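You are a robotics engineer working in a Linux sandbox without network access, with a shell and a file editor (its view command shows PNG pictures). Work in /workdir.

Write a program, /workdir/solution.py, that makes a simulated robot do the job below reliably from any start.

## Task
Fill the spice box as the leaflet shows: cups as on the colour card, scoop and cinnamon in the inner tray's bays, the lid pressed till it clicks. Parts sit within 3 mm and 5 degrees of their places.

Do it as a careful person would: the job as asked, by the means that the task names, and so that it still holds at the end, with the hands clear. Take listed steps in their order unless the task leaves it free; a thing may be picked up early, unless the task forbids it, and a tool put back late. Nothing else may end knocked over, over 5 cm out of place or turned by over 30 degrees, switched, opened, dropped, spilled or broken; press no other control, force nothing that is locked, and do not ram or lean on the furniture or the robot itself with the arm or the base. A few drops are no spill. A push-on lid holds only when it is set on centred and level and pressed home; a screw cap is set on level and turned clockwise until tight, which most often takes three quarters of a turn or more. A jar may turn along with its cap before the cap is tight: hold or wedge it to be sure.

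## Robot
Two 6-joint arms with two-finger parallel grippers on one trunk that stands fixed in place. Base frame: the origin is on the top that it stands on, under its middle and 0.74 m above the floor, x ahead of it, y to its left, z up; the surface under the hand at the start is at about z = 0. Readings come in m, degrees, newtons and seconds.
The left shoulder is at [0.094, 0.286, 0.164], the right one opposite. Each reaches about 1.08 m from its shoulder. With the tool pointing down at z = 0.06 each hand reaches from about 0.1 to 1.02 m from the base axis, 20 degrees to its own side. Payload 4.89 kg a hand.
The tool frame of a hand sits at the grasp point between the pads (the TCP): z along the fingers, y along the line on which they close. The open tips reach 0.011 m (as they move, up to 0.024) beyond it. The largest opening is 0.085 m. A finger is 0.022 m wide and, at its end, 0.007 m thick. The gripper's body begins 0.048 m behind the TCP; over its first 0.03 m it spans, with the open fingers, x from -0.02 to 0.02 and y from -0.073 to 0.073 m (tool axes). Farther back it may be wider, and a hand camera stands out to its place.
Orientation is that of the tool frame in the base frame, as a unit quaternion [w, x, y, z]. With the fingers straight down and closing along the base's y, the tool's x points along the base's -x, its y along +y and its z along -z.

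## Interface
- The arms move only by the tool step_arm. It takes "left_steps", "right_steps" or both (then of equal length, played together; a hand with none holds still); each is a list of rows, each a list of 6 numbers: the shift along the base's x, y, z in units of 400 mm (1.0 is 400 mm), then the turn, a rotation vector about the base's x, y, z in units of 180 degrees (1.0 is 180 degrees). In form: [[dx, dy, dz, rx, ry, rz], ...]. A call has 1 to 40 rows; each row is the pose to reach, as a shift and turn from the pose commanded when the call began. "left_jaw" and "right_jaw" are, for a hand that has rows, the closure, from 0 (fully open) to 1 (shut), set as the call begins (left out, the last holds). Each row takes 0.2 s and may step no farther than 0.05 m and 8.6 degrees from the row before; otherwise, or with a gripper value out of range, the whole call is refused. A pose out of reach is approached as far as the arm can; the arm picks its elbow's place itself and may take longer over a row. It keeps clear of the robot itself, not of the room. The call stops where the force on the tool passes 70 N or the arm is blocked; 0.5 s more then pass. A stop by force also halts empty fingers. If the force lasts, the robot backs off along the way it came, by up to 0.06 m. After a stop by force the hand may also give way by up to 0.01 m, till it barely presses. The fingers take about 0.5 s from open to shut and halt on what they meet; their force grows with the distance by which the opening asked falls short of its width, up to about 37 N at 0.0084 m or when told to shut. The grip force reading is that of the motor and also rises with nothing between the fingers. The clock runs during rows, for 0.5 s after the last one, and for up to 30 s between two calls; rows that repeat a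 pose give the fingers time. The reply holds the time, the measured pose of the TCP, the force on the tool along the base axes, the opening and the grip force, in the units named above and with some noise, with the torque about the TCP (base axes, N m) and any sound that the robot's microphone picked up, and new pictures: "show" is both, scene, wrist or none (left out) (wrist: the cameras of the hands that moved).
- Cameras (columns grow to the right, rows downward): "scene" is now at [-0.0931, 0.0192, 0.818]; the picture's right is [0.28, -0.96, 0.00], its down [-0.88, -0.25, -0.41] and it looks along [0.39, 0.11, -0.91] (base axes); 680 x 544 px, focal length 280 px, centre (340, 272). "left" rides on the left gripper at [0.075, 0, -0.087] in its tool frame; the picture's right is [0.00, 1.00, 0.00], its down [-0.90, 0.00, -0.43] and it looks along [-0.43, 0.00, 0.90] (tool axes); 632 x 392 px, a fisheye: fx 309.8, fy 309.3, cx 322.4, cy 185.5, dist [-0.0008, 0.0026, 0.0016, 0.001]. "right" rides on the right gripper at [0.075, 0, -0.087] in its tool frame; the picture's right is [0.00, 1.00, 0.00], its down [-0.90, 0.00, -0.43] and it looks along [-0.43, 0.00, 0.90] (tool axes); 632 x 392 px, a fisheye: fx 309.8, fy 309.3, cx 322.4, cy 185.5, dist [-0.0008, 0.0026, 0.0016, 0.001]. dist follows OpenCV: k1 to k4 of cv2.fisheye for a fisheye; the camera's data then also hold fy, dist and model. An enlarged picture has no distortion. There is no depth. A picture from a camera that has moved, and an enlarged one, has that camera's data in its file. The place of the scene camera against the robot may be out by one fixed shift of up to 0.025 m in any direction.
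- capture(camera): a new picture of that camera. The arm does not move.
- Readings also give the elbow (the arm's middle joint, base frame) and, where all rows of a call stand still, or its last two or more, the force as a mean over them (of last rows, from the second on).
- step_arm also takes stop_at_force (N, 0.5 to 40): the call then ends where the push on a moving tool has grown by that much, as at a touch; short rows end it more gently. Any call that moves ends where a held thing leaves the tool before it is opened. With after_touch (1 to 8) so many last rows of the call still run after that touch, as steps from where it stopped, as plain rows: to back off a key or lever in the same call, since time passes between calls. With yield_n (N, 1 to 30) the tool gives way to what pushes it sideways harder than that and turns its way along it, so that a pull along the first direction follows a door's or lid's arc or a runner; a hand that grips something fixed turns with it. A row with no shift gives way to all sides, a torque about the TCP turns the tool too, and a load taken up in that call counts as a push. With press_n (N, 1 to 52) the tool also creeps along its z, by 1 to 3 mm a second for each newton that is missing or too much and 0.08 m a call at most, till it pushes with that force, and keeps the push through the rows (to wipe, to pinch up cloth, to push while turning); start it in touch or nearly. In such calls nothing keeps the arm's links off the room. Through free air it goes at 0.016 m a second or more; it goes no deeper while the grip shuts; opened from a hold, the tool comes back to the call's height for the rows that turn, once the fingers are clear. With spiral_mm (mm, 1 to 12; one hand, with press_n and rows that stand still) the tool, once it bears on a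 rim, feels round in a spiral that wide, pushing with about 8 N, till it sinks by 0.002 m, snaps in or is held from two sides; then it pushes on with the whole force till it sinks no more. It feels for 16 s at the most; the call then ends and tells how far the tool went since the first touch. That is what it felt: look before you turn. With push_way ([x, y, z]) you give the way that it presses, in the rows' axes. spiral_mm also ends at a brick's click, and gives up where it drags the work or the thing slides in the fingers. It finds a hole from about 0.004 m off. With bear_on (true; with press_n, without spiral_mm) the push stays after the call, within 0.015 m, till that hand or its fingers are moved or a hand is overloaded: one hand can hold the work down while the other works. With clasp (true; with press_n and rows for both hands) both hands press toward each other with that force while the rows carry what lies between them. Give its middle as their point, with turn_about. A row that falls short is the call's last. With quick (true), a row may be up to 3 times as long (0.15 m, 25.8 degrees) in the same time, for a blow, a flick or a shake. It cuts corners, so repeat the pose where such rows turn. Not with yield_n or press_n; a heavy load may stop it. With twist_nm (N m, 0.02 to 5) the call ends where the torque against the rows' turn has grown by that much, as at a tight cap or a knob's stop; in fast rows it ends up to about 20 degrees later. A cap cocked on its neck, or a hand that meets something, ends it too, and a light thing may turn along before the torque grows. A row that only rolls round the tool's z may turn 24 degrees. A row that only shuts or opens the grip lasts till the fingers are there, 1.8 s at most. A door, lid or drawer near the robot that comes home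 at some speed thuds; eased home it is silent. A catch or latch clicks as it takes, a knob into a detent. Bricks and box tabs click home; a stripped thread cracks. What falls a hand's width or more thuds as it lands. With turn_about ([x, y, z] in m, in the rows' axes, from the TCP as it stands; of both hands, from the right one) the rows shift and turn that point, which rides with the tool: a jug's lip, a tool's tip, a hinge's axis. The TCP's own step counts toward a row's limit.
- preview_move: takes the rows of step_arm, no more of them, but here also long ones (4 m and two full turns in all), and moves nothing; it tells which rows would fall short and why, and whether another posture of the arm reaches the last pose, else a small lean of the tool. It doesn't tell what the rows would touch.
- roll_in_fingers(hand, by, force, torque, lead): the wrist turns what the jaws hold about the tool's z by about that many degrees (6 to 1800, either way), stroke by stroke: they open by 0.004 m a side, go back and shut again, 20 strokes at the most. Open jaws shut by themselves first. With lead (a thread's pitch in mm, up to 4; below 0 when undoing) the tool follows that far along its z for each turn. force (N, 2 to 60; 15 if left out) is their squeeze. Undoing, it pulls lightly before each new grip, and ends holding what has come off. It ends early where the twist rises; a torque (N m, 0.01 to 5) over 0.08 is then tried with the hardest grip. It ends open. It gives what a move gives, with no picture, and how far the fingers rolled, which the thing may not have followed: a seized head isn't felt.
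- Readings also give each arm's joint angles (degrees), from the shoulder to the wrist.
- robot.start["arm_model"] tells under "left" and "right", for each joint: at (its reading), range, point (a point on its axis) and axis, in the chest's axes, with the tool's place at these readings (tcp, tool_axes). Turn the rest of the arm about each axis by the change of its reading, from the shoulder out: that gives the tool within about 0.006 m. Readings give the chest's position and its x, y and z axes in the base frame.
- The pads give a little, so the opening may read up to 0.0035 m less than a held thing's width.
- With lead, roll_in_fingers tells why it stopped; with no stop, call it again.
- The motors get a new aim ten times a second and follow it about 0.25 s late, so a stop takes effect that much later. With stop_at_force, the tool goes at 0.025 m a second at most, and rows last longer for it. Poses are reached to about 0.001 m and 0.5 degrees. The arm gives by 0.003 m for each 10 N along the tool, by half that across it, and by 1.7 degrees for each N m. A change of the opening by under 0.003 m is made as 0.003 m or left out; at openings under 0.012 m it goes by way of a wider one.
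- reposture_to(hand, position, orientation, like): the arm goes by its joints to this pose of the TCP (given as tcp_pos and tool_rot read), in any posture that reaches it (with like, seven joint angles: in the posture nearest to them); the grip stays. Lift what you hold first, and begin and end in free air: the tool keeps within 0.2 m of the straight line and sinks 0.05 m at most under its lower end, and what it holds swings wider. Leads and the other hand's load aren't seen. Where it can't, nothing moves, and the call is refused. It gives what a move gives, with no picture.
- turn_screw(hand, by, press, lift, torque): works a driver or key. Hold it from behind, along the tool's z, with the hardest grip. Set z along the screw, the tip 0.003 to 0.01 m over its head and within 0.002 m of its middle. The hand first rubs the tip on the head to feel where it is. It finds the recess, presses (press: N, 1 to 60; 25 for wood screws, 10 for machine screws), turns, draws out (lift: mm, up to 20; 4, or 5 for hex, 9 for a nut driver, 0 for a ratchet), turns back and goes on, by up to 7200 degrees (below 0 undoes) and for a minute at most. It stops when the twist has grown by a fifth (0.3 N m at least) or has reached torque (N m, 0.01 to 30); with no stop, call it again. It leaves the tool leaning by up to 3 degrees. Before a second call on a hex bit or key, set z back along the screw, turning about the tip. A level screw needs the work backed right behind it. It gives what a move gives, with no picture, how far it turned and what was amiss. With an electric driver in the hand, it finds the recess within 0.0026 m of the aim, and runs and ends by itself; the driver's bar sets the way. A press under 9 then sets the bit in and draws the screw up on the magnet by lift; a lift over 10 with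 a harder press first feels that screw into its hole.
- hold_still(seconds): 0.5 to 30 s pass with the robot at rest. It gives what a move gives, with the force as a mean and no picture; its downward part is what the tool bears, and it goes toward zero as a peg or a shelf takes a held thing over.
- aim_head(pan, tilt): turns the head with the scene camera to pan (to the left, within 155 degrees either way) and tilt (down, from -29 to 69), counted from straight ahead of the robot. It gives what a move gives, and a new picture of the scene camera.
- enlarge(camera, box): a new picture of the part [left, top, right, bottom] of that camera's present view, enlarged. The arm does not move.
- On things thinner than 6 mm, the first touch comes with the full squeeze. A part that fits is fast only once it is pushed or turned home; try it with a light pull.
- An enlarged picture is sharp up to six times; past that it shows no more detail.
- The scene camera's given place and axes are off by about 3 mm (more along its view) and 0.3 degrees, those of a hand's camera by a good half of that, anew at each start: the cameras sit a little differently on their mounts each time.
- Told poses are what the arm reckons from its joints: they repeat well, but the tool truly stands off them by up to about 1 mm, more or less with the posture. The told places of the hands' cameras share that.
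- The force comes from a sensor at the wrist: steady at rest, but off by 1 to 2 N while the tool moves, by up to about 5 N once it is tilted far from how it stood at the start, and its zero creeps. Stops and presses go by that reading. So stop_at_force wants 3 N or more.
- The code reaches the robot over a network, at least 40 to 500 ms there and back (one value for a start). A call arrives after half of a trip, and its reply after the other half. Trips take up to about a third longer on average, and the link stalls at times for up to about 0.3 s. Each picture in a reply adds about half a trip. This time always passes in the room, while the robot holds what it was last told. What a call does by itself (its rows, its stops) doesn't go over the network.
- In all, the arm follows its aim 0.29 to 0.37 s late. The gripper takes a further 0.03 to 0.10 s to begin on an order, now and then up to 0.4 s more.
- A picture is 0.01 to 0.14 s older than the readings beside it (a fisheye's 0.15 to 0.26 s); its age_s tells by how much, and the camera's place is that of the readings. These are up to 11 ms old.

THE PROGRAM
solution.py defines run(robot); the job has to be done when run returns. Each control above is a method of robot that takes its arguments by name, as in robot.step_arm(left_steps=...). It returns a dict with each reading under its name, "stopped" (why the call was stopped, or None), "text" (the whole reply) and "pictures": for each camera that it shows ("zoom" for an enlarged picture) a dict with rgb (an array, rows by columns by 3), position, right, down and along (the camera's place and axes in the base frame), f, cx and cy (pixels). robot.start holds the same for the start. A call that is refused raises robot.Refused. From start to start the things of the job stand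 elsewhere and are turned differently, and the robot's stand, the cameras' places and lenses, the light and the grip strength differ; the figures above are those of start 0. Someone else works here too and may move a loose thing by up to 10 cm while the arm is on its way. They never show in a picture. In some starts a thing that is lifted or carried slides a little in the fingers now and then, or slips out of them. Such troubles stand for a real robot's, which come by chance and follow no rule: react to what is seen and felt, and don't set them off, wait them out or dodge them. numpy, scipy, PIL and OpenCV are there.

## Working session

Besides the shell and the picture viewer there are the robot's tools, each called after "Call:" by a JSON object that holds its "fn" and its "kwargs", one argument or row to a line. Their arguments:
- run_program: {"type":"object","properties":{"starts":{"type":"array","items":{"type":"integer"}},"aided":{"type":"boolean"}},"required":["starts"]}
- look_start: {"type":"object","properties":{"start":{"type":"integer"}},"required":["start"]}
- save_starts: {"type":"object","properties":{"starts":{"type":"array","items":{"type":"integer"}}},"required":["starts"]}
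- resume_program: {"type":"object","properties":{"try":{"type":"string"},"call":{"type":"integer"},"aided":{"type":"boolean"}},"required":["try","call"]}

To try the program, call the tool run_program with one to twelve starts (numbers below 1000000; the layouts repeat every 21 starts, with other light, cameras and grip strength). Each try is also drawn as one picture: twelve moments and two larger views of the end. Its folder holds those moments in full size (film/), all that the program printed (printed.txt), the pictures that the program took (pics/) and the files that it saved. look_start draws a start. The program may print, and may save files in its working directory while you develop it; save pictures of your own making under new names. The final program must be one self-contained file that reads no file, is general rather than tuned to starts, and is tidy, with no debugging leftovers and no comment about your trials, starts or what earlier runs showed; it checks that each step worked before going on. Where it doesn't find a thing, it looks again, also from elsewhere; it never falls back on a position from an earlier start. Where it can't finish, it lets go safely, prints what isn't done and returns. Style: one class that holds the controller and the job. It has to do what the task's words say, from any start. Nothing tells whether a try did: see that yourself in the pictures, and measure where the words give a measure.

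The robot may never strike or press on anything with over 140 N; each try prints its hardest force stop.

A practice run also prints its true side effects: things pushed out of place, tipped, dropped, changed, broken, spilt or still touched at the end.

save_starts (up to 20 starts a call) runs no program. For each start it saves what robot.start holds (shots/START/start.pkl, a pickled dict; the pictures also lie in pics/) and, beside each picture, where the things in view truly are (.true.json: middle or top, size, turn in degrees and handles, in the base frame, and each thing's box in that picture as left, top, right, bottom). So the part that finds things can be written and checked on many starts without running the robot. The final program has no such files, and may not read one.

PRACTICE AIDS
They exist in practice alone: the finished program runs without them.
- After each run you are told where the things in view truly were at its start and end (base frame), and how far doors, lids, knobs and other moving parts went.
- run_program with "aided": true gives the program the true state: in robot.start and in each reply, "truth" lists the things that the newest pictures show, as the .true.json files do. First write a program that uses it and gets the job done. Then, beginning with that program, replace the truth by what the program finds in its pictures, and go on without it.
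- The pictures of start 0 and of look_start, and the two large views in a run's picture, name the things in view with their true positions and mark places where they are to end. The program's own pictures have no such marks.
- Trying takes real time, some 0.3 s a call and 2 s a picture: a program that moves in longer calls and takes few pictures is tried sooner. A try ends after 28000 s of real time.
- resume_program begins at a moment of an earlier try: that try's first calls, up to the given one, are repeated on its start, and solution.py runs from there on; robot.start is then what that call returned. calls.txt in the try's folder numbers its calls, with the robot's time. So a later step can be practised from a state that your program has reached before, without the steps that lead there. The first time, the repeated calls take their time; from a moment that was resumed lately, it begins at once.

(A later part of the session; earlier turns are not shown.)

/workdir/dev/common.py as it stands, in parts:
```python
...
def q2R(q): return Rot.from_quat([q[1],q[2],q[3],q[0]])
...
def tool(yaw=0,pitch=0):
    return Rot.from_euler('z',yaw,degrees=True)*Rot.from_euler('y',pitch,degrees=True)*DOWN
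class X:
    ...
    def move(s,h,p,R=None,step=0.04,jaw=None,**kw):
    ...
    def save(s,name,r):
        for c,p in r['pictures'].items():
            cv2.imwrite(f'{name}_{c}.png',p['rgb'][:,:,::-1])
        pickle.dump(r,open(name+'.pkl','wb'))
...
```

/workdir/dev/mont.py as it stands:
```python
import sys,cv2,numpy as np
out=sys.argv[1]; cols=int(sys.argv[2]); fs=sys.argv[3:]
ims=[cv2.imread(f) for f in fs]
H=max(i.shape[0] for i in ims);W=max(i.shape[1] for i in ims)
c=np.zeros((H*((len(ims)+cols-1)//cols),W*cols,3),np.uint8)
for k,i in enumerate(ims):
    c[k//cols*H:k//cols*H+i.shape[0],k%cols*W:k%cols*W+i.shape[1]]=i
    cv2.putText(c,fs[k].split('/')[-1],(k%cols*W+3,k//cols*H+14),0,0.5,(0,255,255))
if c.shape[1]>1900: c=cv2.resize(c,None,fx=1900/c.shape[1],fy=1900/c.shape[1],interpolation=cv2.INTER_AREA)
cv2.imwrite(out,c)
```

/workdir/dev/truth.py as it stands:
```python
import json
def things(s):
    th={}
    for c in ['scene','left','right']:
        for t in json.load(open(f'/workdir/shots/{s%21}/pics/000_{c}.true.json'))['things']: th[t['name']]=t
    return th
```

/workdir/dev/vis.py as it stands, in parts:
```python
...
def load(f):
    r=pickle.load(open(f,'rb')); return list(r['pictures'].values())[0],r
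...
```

View /tmp/m1.png

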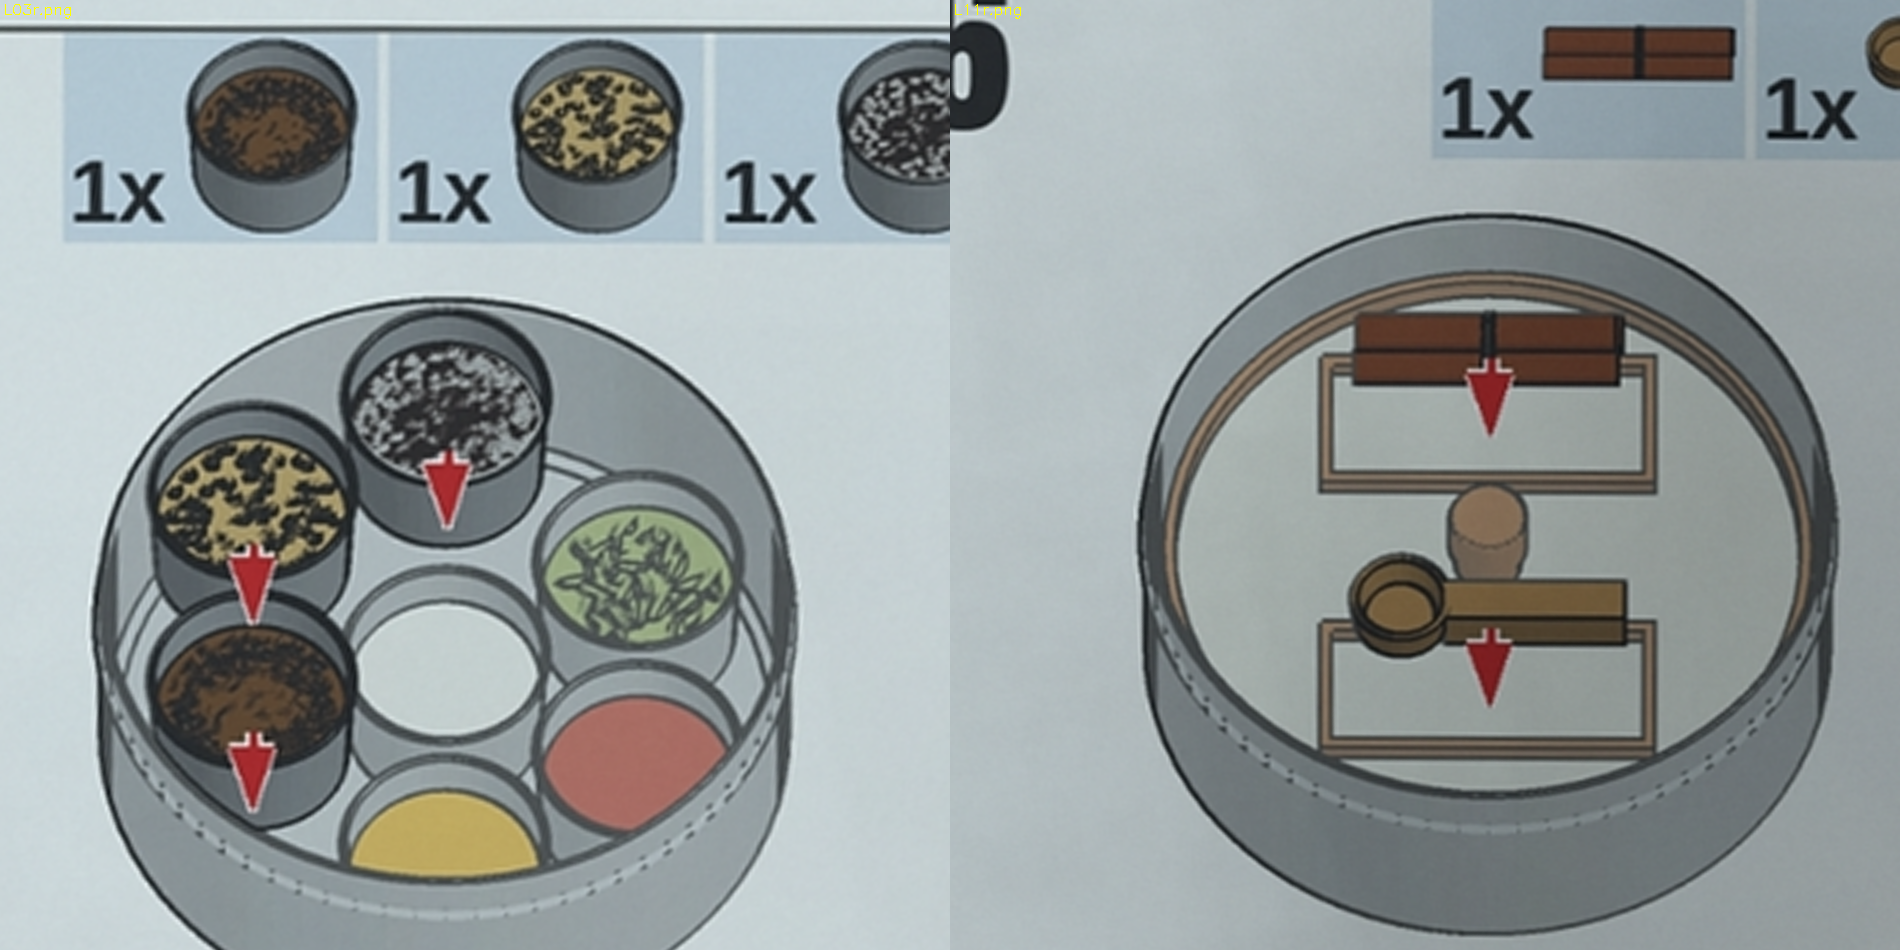

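```bash
cd /workdir
cat dev/common.py > solution.py; cat >> solution.py <<'E'
def run(robot):
    x=X(robot); h='left'; rng=np.random.default_rng(0)
    def show(tag,r):
        e=(np.array(r[h+'_tcp_pos'])-x.p[h])*1000; a=np.degrees((q2R(r[h+'_tool_rot'])*x.R[h].inv()).as_rotvec())
        print(tag,r['time'],e.round(1),a.round(2))
    for k in range(6):
        p=np.array([.3,.15,.2])+rng.uniform(-.08,.08,3)*[1,1,0]; yaw=rng.uniform(-90,90)
        show('far   ',x.move(h,p,tool(yaw),hold=0))
        show(' still',x.move(h,p,hold=0))
        show(' still',x.move(h,p,hold=2))
        show(' down ',x.move(h,p-[0,0,.04],step=.015,hold=0))
        show(' still',x.move(h,p-[0,0,.04],hold=0))
        show(' slow ',x.move(h,p-[0,0,.07],step=.005,hold=0,stop_at_force=4))
        show(' +.5x ',x.move(h,p-[-.0005,0,.07],hold=0))
        show(' +.5y ',x.move(h,p-[-.0005,-.0005,.07],hold=0))
        show(' -2xy ',x.move(h,p-[.0015,.0015,.07],hold=0))
        show(' up   ',x.move(h,p-[.0015,.0015,0],hold=0))
E
```

```text
(no output)
```

Call:
{"fn": "run_program", "kwargs": {
  "starts": [3],
  "aided": true
}}

```text
start 3: the program ran to its end; ended at 86 s after 60 calls; force stops 0; side effects: none; picture: runs/013_start3/film.png
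truly, at the start (base frame, m): spice box middle [0.286, 0.109, 0.037], turned -88.0 degrees; salt cup middle [0.372, 0.453, 0.019], turned 177.0 degrees; turmeric cup middle [0.218, 0.413, 0.019], turned 118.0 degrees; chilli cup middle [0.478, 0.461, 0.019], turned 154.0 degrees; cardamom cup middle [0.475, 0.188, 0.019], turned 65.0 degrees; mustard seed cup middle [0.442, 0.327, 0.019], turned -73.0 degrees; coriander cup middle [0.242, 0.309, 0.019], turned 54.0 degrees; cumin cup middle [0.126, 0.27, 0.019], turned -46.0 degrees; inner tray middle [0.167, -0.106, 0.014], turned -85.0 degrees; spice scoop middle [0.093, -0.267, 0.007], turned 4.0 degrees; cinnamon bundle middle [0.374, -0.291, 0.009], turned -83.0 degrees; spice box lid middle [0.455, -0.119, 0.02], turned -91.0 degrees; colour card middle [0.682, -0.085, 0.124], turned -90.0 degrees; spice box leaflet middle [0.649, 0.342, 0.133], turned -92.0 degrees
truly, at the end (base frame, m): spice box middle [0.286, 0.109, 0.037], turned -88.0 degrees; salt cup middle [0.372, 0.453, 0.019], turned 177.0 degrees; turmeric cup middle [0.218, 0.413, 0.019], turned 118.0 degrees; chilli cup middle [0.478, 0.461, 0.019], turned 154.0 degrees; cardamom cup middle [0.475, 0.188, 0.019], turned 65.0 degrees; mustard seed cup middle [0.442, 0.327, 0.019], turned -73.0 degrees; coriander cup middle [0.242, 0.309, 0.019], turned 54.0 degrees; cumin cup middle [0.126, 0.27, 0.019], turned -46.0 degrees; inner tray middle [0.167, -0.106, 0.014], turned -85.0 degrees; spice scoop middle [0.093, -0.267, 0.007], turned 4.0 degrees; cinnamon bundle middle [0.374, -0.291, 0.009], turned -83.0 degrees; spice box lid middle [0.455, -0.119, 0.02], turned -91.0 degrees; colour card middle [0.682, -0.085, 0.124], turned -90.0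 degrees; spice box leaflet middle [0.649, 0.342, 0.133], turned -92.0 degrees
-0.08  0.1 ]
 up    14.8 [-0.1  0.1  0.2] [ 0.09 -0.24  0.1 ]
far    19.3 [-0.2  0.1 -0.3] [-0.25  0.03 -0.2 ]
 still 20.5 [-0.2 -0.  -0.4] [-0.25  0.03 -0.34]
 still 21.9 [-0.2 -0.  -0.4] [-0.25  0.03 -0.34]
 down  23.4 [-0.3 -0.1 -0.2] [-0.15  0.07 -0.34]
 still 24.5 [-0.2 -0.1  0.1] [-0.21 -0.08 -0.34]
 slow  26.6 [ 0.1 -0.   0.1] [-0.25  0.03 -0.34]
 +.5x  27.6 [-0.4 -0.   0.2] [-0.21 -0.08 -0.34]
 +.5y  28.7 [-0.7  0.4  0.1] [-0.25  0.03 -0.34]
 -2xy  29.8 [-0.1 -0.2 -0.1] [-0.21 -0.08 -0.34]
 up    31.1 [-0.3  0.2 -0.2] [-0.32 -0.12 -0.34]
far    35.3 [0.1 0.4 0.3] [-0.16 -0.   -0.01]
 still 36.4 [0.2 0.4 0.3] [-0.16 -0.    0.16]
 still 37.8 [0.2 0.4 0.3] [-0.16 -0.    0.16]
 down  39.5 [-0.3  0.3  0.4] [-0.16 -0.    0.16]
 still 40.5 [-0.3  0.4  0.1] [-0.16 -0.    0.16]
 slow  42.6 [-0.4  0.4 -0.3] [-0.16 -0.    0.16]
 +.5x  43.6 [ 0.   0.6 -0.3] [-0.16 -0.    0.16]
 +.5y  44.7 [ 0.1  0.1 -0.2] [-0.16 -0.    0.16]
 -2xy  45.7 [-0.5  0.5 -0.1] [-0.16 -0.    0.16]
 up    47.0 [-0.1  0.6  0.1] [-0.32 -0.16  0.16]
far    48.6 [-1.2  0.8 -0.1] [-1.13 -1.08  0.07]
 still 49.7 [-0.7  0.2  0. ] [-1.39 -1.32  0.07]
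 still 51.1 [-0.7  0.2  0. ] [-1.39 -1.32  0.07]
 down  52.2 [-0.7 -0.3 39.4] [-1.35 -1.48  0.07]
 still 53.2 [-0.6 -0.3 39.3] [-1.35 -1.48  0.07]
 slow  54.3 [-0.6 -0.3 69.3] [-1.35 -1.48  0.07]
 +.5x  55.4 [-1.1 -0.3 69.3] [-1.35 -1.48  0.07]
 +.5y  56.4 [-0.7 -0.1 69. ] [-1.25 -1.53  0.07]
 -2xy  57.5 [-1.   0.1 68.5] [-1.18 -1.18  0.07]
 up    58.8 [-3.4  1.9 56.3] [0.87 1.09 0.23]
far    60.8 [-0.4  0.4 68.4] [-0.21  0.14 -0.22]
 still 61.9 [-0.4  0.1 68.3] [-0.09  0.24 -0.33]
 still 63.4 [-0.3  0.1 68.3] [-0.09  0.24 -0.33]
 down  64.9 [-0.  -0.  68.6] [-0.09  0.24 -0.33]
 still 65.9 [-0.1 -0.  68.7] [-0.09  0.24 -0.33]
 slow  67.9 [-0.2 -0.  68.1] [-0.09  0.24 -0.33]
 +.5x  69.0 [-0.8 -0.  68.2] [-0.09  0.24 -0.33]
 +.5y  70.1 [-0.8 -0.5 68.2] [-0.09  0.24 -0.33]
 -2xy  71.1 [-0.5  0.3 68.2] [-0.09  0.24 -0.33]
 up    72.4 [-0.9  0.4 68.8] [-0.1   0.13 -0.33]
far    74.5 [-0.6  1.1 68.3] [ 0.19 -0.31  0.22]
 still 75.5 [-0.5  1.  68.3] [ 0.05 -0.22  0.11]
 still 77.0 [-0.5  1.  68.3] [ 0.05 -0.22  0.11]
 down  78.5 [-0.2  0.7 68.5] [ 0.05 -0.22  0.11]
 still 79.6 [-0.2  0.7 68.5] [ 0.05 -0.22  0.11]
 slow  81.6 [-0.3  0.8 68.4] [ 0.05 -0.22  0.11]
 +.5x  82.7 [-0.9  0.9 68.5] [ 0.05 -0.22  0.11]
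 +.5y  83.8 [-0.9  0.4 68.5] [ 0.05 -0.22  0.11]
 -2xy  84.9 [-0.4  0.3 68.5] [ 0.05 -0.22  0.11]
 up    86.2 [-0.4  0.2 68.7] [ 0.05 -0.22  0.11]
```

```bash
cd /workdir
cat > dev/per.py <<'E'
import cv2
import numpy as np
from scipy import ndimage
from scipy.spatial.transform import Rotation


def heading(angle):
    angle = np.radians(angle)
    return np.stack([np.cos(angle), np.sin(angle)], -1)


def wrap(angle, period=360):
    return (angle + period / 2) % period - period / 2


def axes(pose):
    return Rotation.from_euler("ZYX", pose[3:], degrees=True).as_matrix()


def circle(radius, top, foot=None, side=1, x=0.0, span=(0, 360), count=48):
    out = heading(np.linspace(*span, count, endpoint=False) + (span[1] - span[0]) / count / 2)
    heights = np.tile([top, top if foot is None else foot], (count, 1))
    return np.c_[out * radius + [x, 0], heights, out * side]


def oblong(x, y, length, width, top, foot=None, side=1):
    rows = []
    for out, reach, extent in (((1, 0), length, width), ((-1, 0), length, width),
                               ((0, 1), width, length), ((0, -1), width, length)):
        for along in np.linspace(-0.5, 0.5, max(4, int(extent / 0.004))) * (extent - 0.005):
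            rows.append([x + out[0] * reach / 2 + out[1] * along, y + out[1] * reach / 2 + out[0] * along,
                         top, top if foot is None else foot, out[0] * side, out[1] * side])
    return np.array(rows)


SHAPES = {
    "cup": ((0, 0, 1), [circle(0.0273, 0.038), circle(0.0257, 0.038, side=-1)]),
    "box": ((-1, 0, 1), [circle(0.0925, 0.074, count=120)]),
    "lid": ((-0.5, 0, 1), [circle(0.095, 0.016, count=90), circle(0.070, 0.016, side=-1, count=72)]),
    "tray": ((1, 0, -0.5), [circle(0.087, 0.010, count=72), circle(0.083, 0.010, side=-1, count=72)]
             + [oblong(0, y, 0.087 + side * 0.003, 0.037 + side * 0.003, 0.008, side=side)
                for y in (-0.0422, 0.0422) for side in (-1, 1)]),
    "cinnamon": ((1, -1, 0), [oblong(0, 0, 0.072, 0.020, 0.007, 0.004)]),
    "scoop": ((-0.5, 1, 0), [oblong(0.0135, 0, 0.047, 0.0135, 0.011, 0.003),
                             circle(0.0135, 0.014, 0.0, x=-0.0235, span=(40, 320), count=20)]),
}
SHAPES = {k: (np.array(c, np.float32), np.vstack(e)) for k, (c, e) in SHAPES.items()}
RISE = [0, 0.006, 0.008, 0.026, 0.040, 0.070]
THICK = [0.007, 0.007, 0.012, 0.014, 0.024, 0.045]


def tip(opening):
    return np.interp(opening, [0.021, 0.035, 0.047, 0.059, 0.085], [0.0243, 0.0232, 0.0215, 0.0193, 0.011])


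def view_of(picture, reply, hand):
    q = reply[hand + "_tool_rot"]
    v = dict(picture)
    v["axes"] = np.array([picture["right"], picture["down"], picture["along"]]).T
    v["log"] = np.log(picture["rgb"].astype(np.float32) + 12)
    v["tcp"] = np.array(reply[hand + "_tcp_pos"])
    v["tool"] = Rotation.from_quat([*q[1:], q[0]]).as_matrix()
    v["opening"] = reply[hand + "_gripper_width"]
    return v


def project(view, points):
    x, y, z = np.moveaxis((points - view["position"]) @ view["axes"], -1, 0)
    if view.get("model") == "fisheye":
        off = np.hypot(x, y) + 1e-9
        angle = np.arctan2(off, z)
        scale = angle * np.polyval([*view["dist"][::-1], 1], angle ** 2) / off
    else:
        scale = 1 / np.maximum(z, 1e-3)
    return np.stack([view["cx"] + view["f"] * x * scale,
                     view["cy"] + view.get("fy", view["f"]) * y * scale], -1)


def visible(view, points):
    pixel = project(view, points)
    rows, columns = view["log"].shape[:2]
    seen = (np.abs(pixel - [columns / 2, rows / 2]) < [columns / 2 - 3, rows / 2 - 3]).all(-1)
    if view.get("model") == "fisheye":
        seen &= np.hypot(pixel[..., 0] - view["cx"], pixel[..., 1] - view["cy"]) < 1.0 * view["f"]
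    eye = (view["position"] - view["tcp"]) @ view["tool"]
    ray = (points - view["position"]) @ view["tool"]
    for x in (0.013, 0, -0.013):
        share = (x - eye[0]) / np.minimum(ray[..., 0], -1e-6)
        beside = np.abs(eye[1] + share * ray[..., 1]) - view["opening"] / 2
        rise = tip(view["opening"]) - eye[2] - share * ray[..., 2]
        finger = (rise > -0.002) & (beside > -0.003) & (beside < np.interp(rise, RISE, THICK) + 0.003)
        seen &= ~((share < 1) & (finger | (rise > 0.052)))
    return seen


def sample(view, points):
    pixel = (project(view, points) - 0.5).astype(np.float32)
    return cv2.remap(view["log"], pixel[..., 0], pixel[..., 1], cv2.INTER_LINEAR, borderMode=cv2.BORDER_REPLICATE)


def outline(view, kind, pose):
    edges, turn = SHAPES[kind][1], axes(pose)
    eye = (view["position"] - pose[:3]) @ turn
    facing = ((eye[:2] - edges[:, :2]) * edges[:, 4:]).sum(1) > 0
    points = np.c_[edges[:, :2], np.where(facing, edges[:, 3], edges[:, 2])] @ turn.T + pose[:3]
    return points, edges[:, 4:] @ turn[:, :2].T, turn[:, 2]


def trace(view, kind, pose, reach):
    points, normals, up = outline(view, kind, pose)
    steps = np.arange(-reach - 0.002, reach + 0.00201, 0.0002)
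    along = np.cross(normals, up)
    probes = points[:, None] + steps[:, None] * normals[:, None]
    profile = sum(sample(view, probes + s * along[:, None]) for s in (-0.001, 0, 0.001)) @ SHAPES[kind][0] / 3
    fall = -ndimage.gaussian_filter1d(profile, 2.5, order=1) * 5
    fall *= visible(view, probes)
    crest = (fall > np.roll(fall, 1, 1)) & (fall >= np.roll(fall, -1, 1)) & (np.abs(steps) <= reach)
    best = (fall * crest * np.exp(-(steps / reach) ** 2)).argmax(1)
    index = np.arange(len(points))
    strength = (fall * crest)[index, best]
    planes = np.cross(probes[index, best] - view["position"], along)
    planes /= np.linalg.norm(planes, axis=1, keepdims=True)
    misses = (planes * (points - view["position"])).sum(1)
    seen = visible(view, points)
    weights = np.clip(strength / max(0.02, np.percentile(strength, 70)), 0, 1)
    return points[seen], planes[seen], misses[seen], weights[seen], strength[seen]


def solve(slopes, misses, weights, drift, slack, scale):
    step = np.zeros(len(slack))
    for _ in range(5):
        robust = weights / (1 + ((misses + slopes @ step) / scale) ** 2) ** 2 / 0.001 ** 2
        step = -np.linalg.solve((slopes.T * robust) @ slopes + np.diag(slack ** -2.0),
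                                (slopes.T * robust) @ misses + drift / slack ** 2)
    return step


STANDING = np.array([0.01, 0.01, 1e-5, 10, 1e-2, 1e-2])


def fit(view, kind, guess, slack=STANDING, reaches=(0.006, 0.003, 0.002, 0.0015)):
    pose = np.array(guess, float)
    for reach in reaches:
        points, planes, misses, weights, strength = trace(view, kind, pose, reach)
        hinges = np.radians([[0, 0, 1], [*heading(pose[3] + 90), 0], axes(pose)[:, 0]])
        slopes = np.c_[planes, np.cross(points - pose[:3], planes) @ hinges.T]
        step = solve(slopes, misses, weights, pose - guess, slack, reach * 0.7)
        pose += step
    res = misses + slopes @ step
    agree = (np.abs(res) < 0.0008) & (strength > 0.02)
    return pose, agree.sum() / max(len(agree), 0.25 * len(SHAPES[kind][1])), res
E
cat > /tmp/t1.py <<'E'
import sys; sys.path.insert(0,'dev')
from per import *
import pickle,glob,os
K={'spice_box':('box','spice box'),'salt_cup':('cup','salt cup'),'coriander_cup':('cup','coriander cup'),'cardamom_cup':('cup','cardamom cup'),'inner_tray':('tray','inner tray'),'cinnamon_bundle':('cinnamon','cinnamon bundle'),'spice_scoop':('scoop','spice scoop'),'spice_box_lid':('lid','spice box lid')}
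from truth import things
T=things(0); ims=[]
for k,(kind,n) in K.items():
  for suf in ['','_z','b','b_z']:
    f=f'runs/005_start0/{k}{suf}.pkl'
    if not os.path.exists(f): continue
    r=pickle.load(open(f,'rb')); r0=pickle.load(open(f.replace('_z.pkl','.pkl'),'rb')); h=list(r0['pictures'])[0]
    v=view_of(list(r['pictures'].values())[0],r0,h); t=T[n]; g=np.array([*t['centre'][:2],0,t['yaw'],0,0])
    p,q,res=fit(v,kind,g+[.002,-.002,0,2,0,0])
    p2,q2,res2=fit(v,kind,p,np.array([.01,.01,.01,10,5,5]))
    print(k+suf,((p-g)*[1e3,1e3,1e3,1,1,1]).round(1),round(q,2),round(np.median(np.abs(res))*1e3,2),'| free',((p2-g)*[1e3,1e3,1e3,1,1,1]).round(1),round(q2,2))
    if suf=='_z':
        im=v['rgb'][:,:,::-1].copy(); P=outline(v,kind,p)[0]
        for u,s in zip(project(v,P),visible(v,P)): cv2.circle(im,tuple((u*16-8).astype(int)),24,(0,255,0) if s else (0,0,255),-1,cv2.LINE_AA,4)
        cv2.imwrite(f'/tmp/o_{k}.png',im); ims.append(f'/tmp/o_{k}.png')
os.system('python dev/mont.py /tmp/m1.png 4 '+' '.join(ims))
E
python /tmp/t1.py
```

```text
spice_box [ 0.6 -1.5 -0.   2.  -0.  -0. ] 0.89 0.24 | free [ 0.9 -1.8 -0.5  2.  -0.4  0.3] 0.89
spice_box_z [ 0.7 -1.3 -0.   2.  -0.  -0. ] 0.99 0.43 | free [ 1.1 -1.5 -1.1  2.  -0.2  0.2] 0.99
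spice_boxb [ 1.1 -1.7 -0.   2.  -0.  -0. ] 0.98 0.11 | free [ 0.4 -1.9 -0.8  2.  -0.1 -0.5] 1.0
spice_boxb_z [ 1.5 -1.4 -0.   2.  -0.  -0. ] 0.89 0.11 | free [ 1.  -1.8 -1.7  2.  -0.4 -0.2] 1.0
salt_cup [-1.1 -1.6  0.   2.  -0.  -0. ] 0.64 0.56 | free [-1.4 -2.   2.9  2.  -1.1 -0.8] 0.81
salt_cup_z [-0.9 -1.6  0.   2.  -0.  -0. ] 0.71 0.63 | free [-1.2 -1.9  2.4  2.  -0.9 -0.6] 0.83
salt_cupb [-2.5 -2.1  0.   2.  -0.  -0. ] 0.61 0.64 | free [-4.8 -2.   3.2  2.  -1.3 -0.5] 0.76
salt_cupb_z [-1.6 -1.3  0.   2.  -0.  -0. ] 0.65 0.67 | free [-4.6 -1.4  3.   2.  -0.6 -0.2] 0.85
coriander_cup [-0.3 -1.5  0.   2.  -0.   0. ] 0.99 0.28 | free [-0.9 -1.5  2.3  2.   0.1 -0.1] 0.98
coriander_cup_z [-0.1 -1.4  0.   2.  -0.   0. ] 0.97 0.28 | free [-0.1 -1.3  2.   2.  -0.3  0.8] 0.98
cardamom_cup [-0.6 -1.5  0.   2.  -0.   0. ] 0.99 0.29 | free [-0.8 -1.6  1.8  2.  -0.3  0. ] 0.98
cardamom_cup_z [-0.6 -1.3  0.   2.  -0.   0. ] 1.0 0.33 | free [-1.4 -1.3  2.8  2.   0.2 -0. ] 1.0
inner_tray [-0.7  0.   0.  -0.2  0.   0. ] 0.75 0.48 | free [-0.9 -0.1  2.6 -0.2  0.3 -0.2] 0.8
inner_tray_z [-0.8  0.1  0.  -0.2  0.   0. ] 0.77 0.4 | free [-0.6  0.1  2.8 -0.2 -1.  -0.2] 0.93
inner_trayb [-1.3  0.5  0.  -0.6  0.   0. ] 0.44 0.82 | free [-3.3  0.1  2.1 -0.6  0.3 -0.1] 0.71
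inner_trayb_z [-1.   0.8  0.  -0.3  0.   0. ] 0.47 0.6 | free [-3.1  0.3  2.4 -0.4  0.1 -0.1] 0.81
cinnamon_bundle [ 1.   0.3  0.  -0.3 -0.  -0. ] 0.85 0.26 | free [ 0.4  0.6  2.8 -0.3  0.2 -1. ] 0.8
cinnamon_bundle_z [ 0.8  0.4  0.  -0.2  0.  -0. ] 0.8 0.1 | free [ 0.3  0.5  1.9 -0.1  0.4 -0.4] 0.83
cinnamon_bundleb [-2.5 -0.3  0.   0.   0.  -0. ] 0.61 0.63 | free [-5.9 -2.4  3.2 -0.4  0.9 -1.2] 0.8
cinnamon_bundleb_z [-2.9 -0.4  0.  -0.2  0.  -0. ] 0.59 0.22 | free [-10.3  -3.8   4.1   1.2  -2.   -2.6] 0.8
spice_scoop [ 1.3 -1.1  0.   1.7  0.  -0. ] 0.56 0.64 | free [ 0.2 -0.5  1.3  1.4  2.8 -1.9] 0.64
spice_scoop_z [ 1.  -1.   0.   1.9  0.  -0. ] 0.56 0.55 | free [ 0.8 -0.3  0.1  1.3  3.  -2.7] 0.66
spice_scoopb [ 1.2  2.2  0.   0.   0.  -0. ] 0.6 0.3 | free [-0.7 -1.2  2.1 -1.8  1.2  0.5] 0.78
spice_scoopb_z [ 0.6  0.7  0.  -3.7  0.  -0. ] 0.56 0.43 | free [-2.  -2.7  3.   1.7 -0.1 -3.7] 0.76
spice_box_lid [ 0.7 -0.1 -0.   2.  -0.   0. ] 0.56 0.63 | free [ 0.7  0.3 -0.9  2.  -1.1  1. ] 0.64
spice_box_lid_z [ 1.2  0.4 -0.   2.   0.   0. ] 0.52 0.73 | free [ 0.8  0.6 -1.8  2.  -1.1  1.9] 0.63
spice_box_lidb [ 1.3  0.4  0.   2.  -0.  -0. ] 0.24 1.07 | free [-3.7  0.1  2.1  2.  -0.3  1.7] 0.45
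spice_box_lidb_z [ 1.9  0.3  0.   2.  -0.  -0. ] 0.31 0.91 | free [-4.1  0.2  2.7  2.  -0.5  1.5] 0.52
```

View /tmp/m1.png

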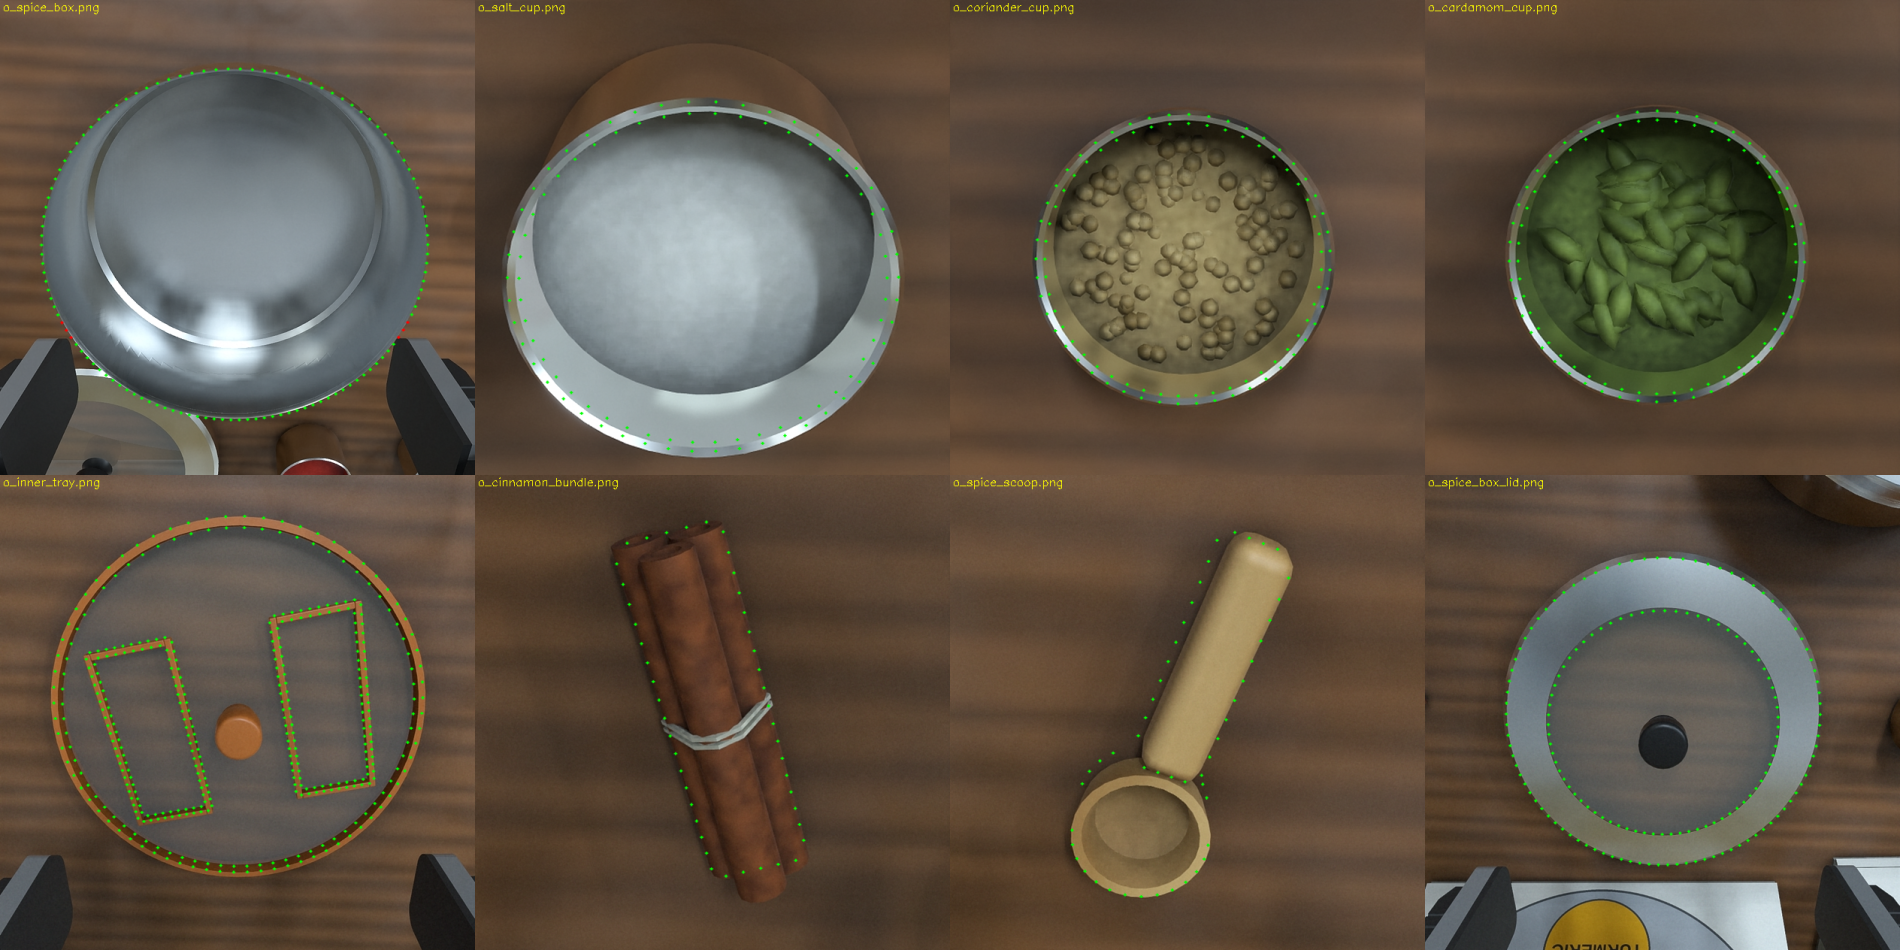

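```bash
cd /workdir && cat > dev/mot.py <<'E'
HANDS = ("left", "right")
DOWN = np.diag([-1.0, 1.0, -1.0])
EYE = np.array([0.075, 0, -0.087])
SIGHT = np.array([-0.326, 0, 0.946])
PARKED = {"left": (0.30, 0.75, 0.30, 45, 0, 0), "right": (0.42, -0.40, 0.30, 0, 0, 0)}
NEAREST, FARTHEST = 0.236, 0.86
CRUISE = 0.14


class Arms:
    def __init__(self, robot):
        self.robot = robot
        self.reply = robot.start
        self.base = {hand: np.array(robot.start["arm_model"][hand]["point"][0][:2]) for hand in HANDS}
        self.working = None
        self.places = {}

    def backed(self, pose, distance):
        return np.r_[pose[:3] + distance * axes(pose)[:, 2], pose[3:]]

    def raised(self, pose, height):
        return self.backed(pose, max(0, height - pose[2]) / axes(pose)[2, 2])

    def arm_line(self, hand, pose):
        out = self.backed(pose, 0.242)[:2] - self.base[hand]
        radius = np.hypot(*out)
        aside = np.arcsin(min(1, 0.134 / radius)) * (1 if hand == "left" else -1)
        return out, radius, np.degrees(np.arctan2(out[1], out[0]) + aside)

    def unwound(self, hand, pose):
        bearing = self.arm_line(hand, pose)[2]
        return np.r_[pose[:3], bearing + wrap(pose[3] - bearing), pose[4:]]

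    def pose(self, hand):
        w, *vector = self.reply[hand + "_tool_rot"]
        turn = Rotation.from_matrix(Rotation.from_quat([*vector, w]).as_matrix() @ DOWN)
        return self.unwound(hand, np.r_[self.reply[hand + "_tcp_pos"], turn.as_euler("ZYX", degrees=True)])

    def in_reach(self, hand, pose):
        _, radius, bearing = self.arm_line(hand, pose)
        return NEAREST < radius < FARTHEST and abs(wrap(pose[3] - bearing)) < 160

    def route(self, hand, stations, pace, turn=8.0):
        stations = [self.unwound(hand, station) for station in stations]
        poses = []
        for start, end in zip(stations, stations[1:]):
            line = np.linspace(start, end, 41)
            for pose in line[1:-1]:
                out, radius, _ = self.arm_line(hand, pose)
                pose[:2] += out * max(0, NEAREST / radius - 1)
            moves = np.diff(line, axis=0)
            effort = np.r_[0, np.cumsum(np.maximum(np.linalg.norm(moves[:, :3], axis=1) / pace,
                                                   np.linalg.norm(moves[:, 3:], axis=1) / turn) + 1e-9)]
            marks = np.linspace(0, effort[-1], int(effort[-1]) + 2)[1:]
            poses += list(np.transpose([np.interp(marks, effort, column) for column in line.T]))
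        return poses

    def rows(self, hand, poses):
        now = self.pose(hand)
        return [[*(pose[:3] - now[:3]) / 0.4, *Rotation.from_matrix(axes(pose) @ axes(now).T).as_rotvec() / np.pi]
                for pose in poses]

    def step(self, hand, rows, opening=None, **options):
        options[hand + "_steps"] = rows
        if opening is not None:
            options[hand + "_jaw"] = float(np.clip(1 - opening / 0.085, 0, 1))
        self.reply = self.robot.step_arm(**options)
        return not self.reply["stopped"]

    def move(self, hand, stations, pace=0.035, **options):
        poses = self.route(hand, [self.pose(hand), *stations], pace)
        for first in range(0, len(poses), 36):
            part = poses[first:first + 36]
            if not self.step(hand, self.rows(hand, part + part[-1:]), **options):
                return False
            if np.linalg.norm(self.pose(hand)[:3] - part[-1][:3]) > 0.004:
                return False
        return True

    def arch(self, start, end, height=CRUISE):
        return [self.raised(start, height), self.raised(end, height), end]

    def travel(self, hand, end, **options):
        return self.move(hand, self.arch(self.pose(hand), end), **options)

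    def can_visit(self, hand, *ends):
        stations = [self.pose(hand)]
        for end in ends:
            stations += self.arch(stations[-1], end)
        rows = self.rows(hand, self.route(hand, stations, 0.12, 35))
        try:
            self.text = self.robot.preview_move(**{hand + "_steps": rows})["text"]
            return "every row is in reach" in self.text
        except self.robot.Refused as e:
            self.text = str(e)
            return False

    def use(self, hand):
        if self.working != hand:
            other = HANDS[hand == "left"]
            self.travel(other, np.array(PARKED[other], float))
            self.working = hand

    def hand_points(self, pose, opening):
        rise = np.array([0, 0.008, 0.016, 0.026, 0.033, 0.04, 0.05, 0.06])
        back = opening / 2 + np.interp(rise, RISE, THICK)
        quarter = np.vstack([np.c_[np.where(rise < 0.04, 0.0115, 0.02), back, tip(opening) - rise],
                             [[0.0115, opening / 2, tip(opening)], [0.02, 0.073, -0.048], [0.02, 0.04, -0.048],
                              [0.04, 0.03, -0.08], [0.045, 0.045, -0.15]]])
        points = np.vstack([quarter * [x, y, 1] for x in (-1, 0, 1) for y in (-1, 1)]
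                           + [EYE + [x, y, 0.015] for x in (-0.015, 0.025) for y in (-0.025, 0.025)])
        return points @ (axes(pose) @ DOWN).T + pose[:3]

    def viewpoints(self, hand, point, distance, yaws=None):
        out = point[:2] - self.base[hand]
        radial = np.degrees(np.arctan2(out[1], out[0]))
        found = []
        for lean in (19, 27, 35, 43, 10):
            for yaw in radial + np.arange(-90, 91, 30) if yaws is None else yaws:
                pose = np.array([0, 0, 0, yaw, lean, 0.0])
                pose[:3] = point - axes(pose) @ DOWN @ (EYE + distance * SIGHT)
                points = self.hand_points(pose, 0.085)
                room = min(np.linalg.norm(points[:, :2] - post, axis=1).min() for post in [*self.base.values(), (0, 0)])
                if self.in_reach(hand, pose) and room > 0.1:
                    found.append((abs(lean - 19) + 0.1 * abs(wrap(yaw - radial)), len(found), pose))
        return [pose for *_, pose in sorted(found)]

    def look(self, hand, point, distance, yaws=None):
        self.use(hand)
        for pose in self.viewpoints(hand, np.array(point), distance, yaws)[:12]:
            if self.can_visit(hand, pose):
                self.travel(hand, pose, opening=0.085)
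                return self.picture(hand)
        return None

    def picture(self, hand):
        reply = self.robot.capture(camera=hand)
        return view_of(reply["pictures"][hand], self.reply, hand)
E
cat > dev/collect.py <<'E'
import pickle
class Col(Arms):
    n=0; known={}
    def can_visit(s,h,*e):
        ok=super().can_visit(h,*e)
        if not ok: print('   no',h,np.round(e[0],3).tolist(),s.text[:150].replace('\n',' '))
        return ok
    def travel(s,h,e,**o):
        ok=super().travel(h,e,**o)
        if not ok: print('   SHORT',h,np.round(e,3),s.pose(h).round(3),s.reply['stopped'])
        return ok
    def picture(s,h):
        r=s.robot.capture(camera=h); s.keep(r,h,h)
        if s.zoom:
            k=s.zoom; z=s.robot.enlarge(camera=h,box=[322-k,150-k,322+k,150+k]); s.keep(z,h,'zoom')
        return 1
    def keep(s,r,h,c):
        for t in r.get('truth',[]): s.known[t['name']]=t
        if s.n==0: print(r.keys())
        s.data.append(dict(tag=s.tag+('_z' if c=='zoom' else ''),hand=h,pic=r['pictures'][c],reply={k:v for k,v in s.reply.items() if k not in('pictures','truth')},truth=r.get('truth'))); s.n+=1
    def run(s):
        s.data=[]; s.known={t['name']:t for t in s.robot.start['truth']}
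        for h,pts in(('right',[(.38,-.38),(.16,-.17),(.38,-.08)]),('left',[(.27,.6),(.38,.45),(.38,.17),(.13,.17)])):
            s.zoom=0
            for p in pts:
                s.tag='survey'
                if not s.look(h,[*p,0],.38): print('NOLOOK',h,p)
            b=s.known['spice box']['centre']; out=np.array(b[:2])-s.base[h]; a=np.degrees(np.arctan2(out[1],out[0]))
            s.zoom=148
            for d in(0,-100,100):
                s.tag='cal'
                if not s.look(h,[*b[:2],.074],.23,a+d+np.array([0,-20,20])): print('NOLOOK cal',h,d)
            for n,t in list(s.known.items()):
                if ('cup' in n)!=(h=='left') or n in('spice box','colour card','spice box leaflet'): continue
                big=t['size'][0]>.1; s.zoom=148 if big else 90; s.tag=n
                if not s.look(h,[*t['centre'][:2],t['foot_top_z'][1]/2],.24 if big else .21): print('NOLOOK',n)
        pickle.dump(s.data,open('data.pkl','wb'))
def run(robot): Col(robot).run()
E
cat dev/per.py dev/mot.py dev/collect.py > solution.py; df -h /workdir | tail -1
```

```text
/dev/vda        252G  1.7G   80G   3% /
```

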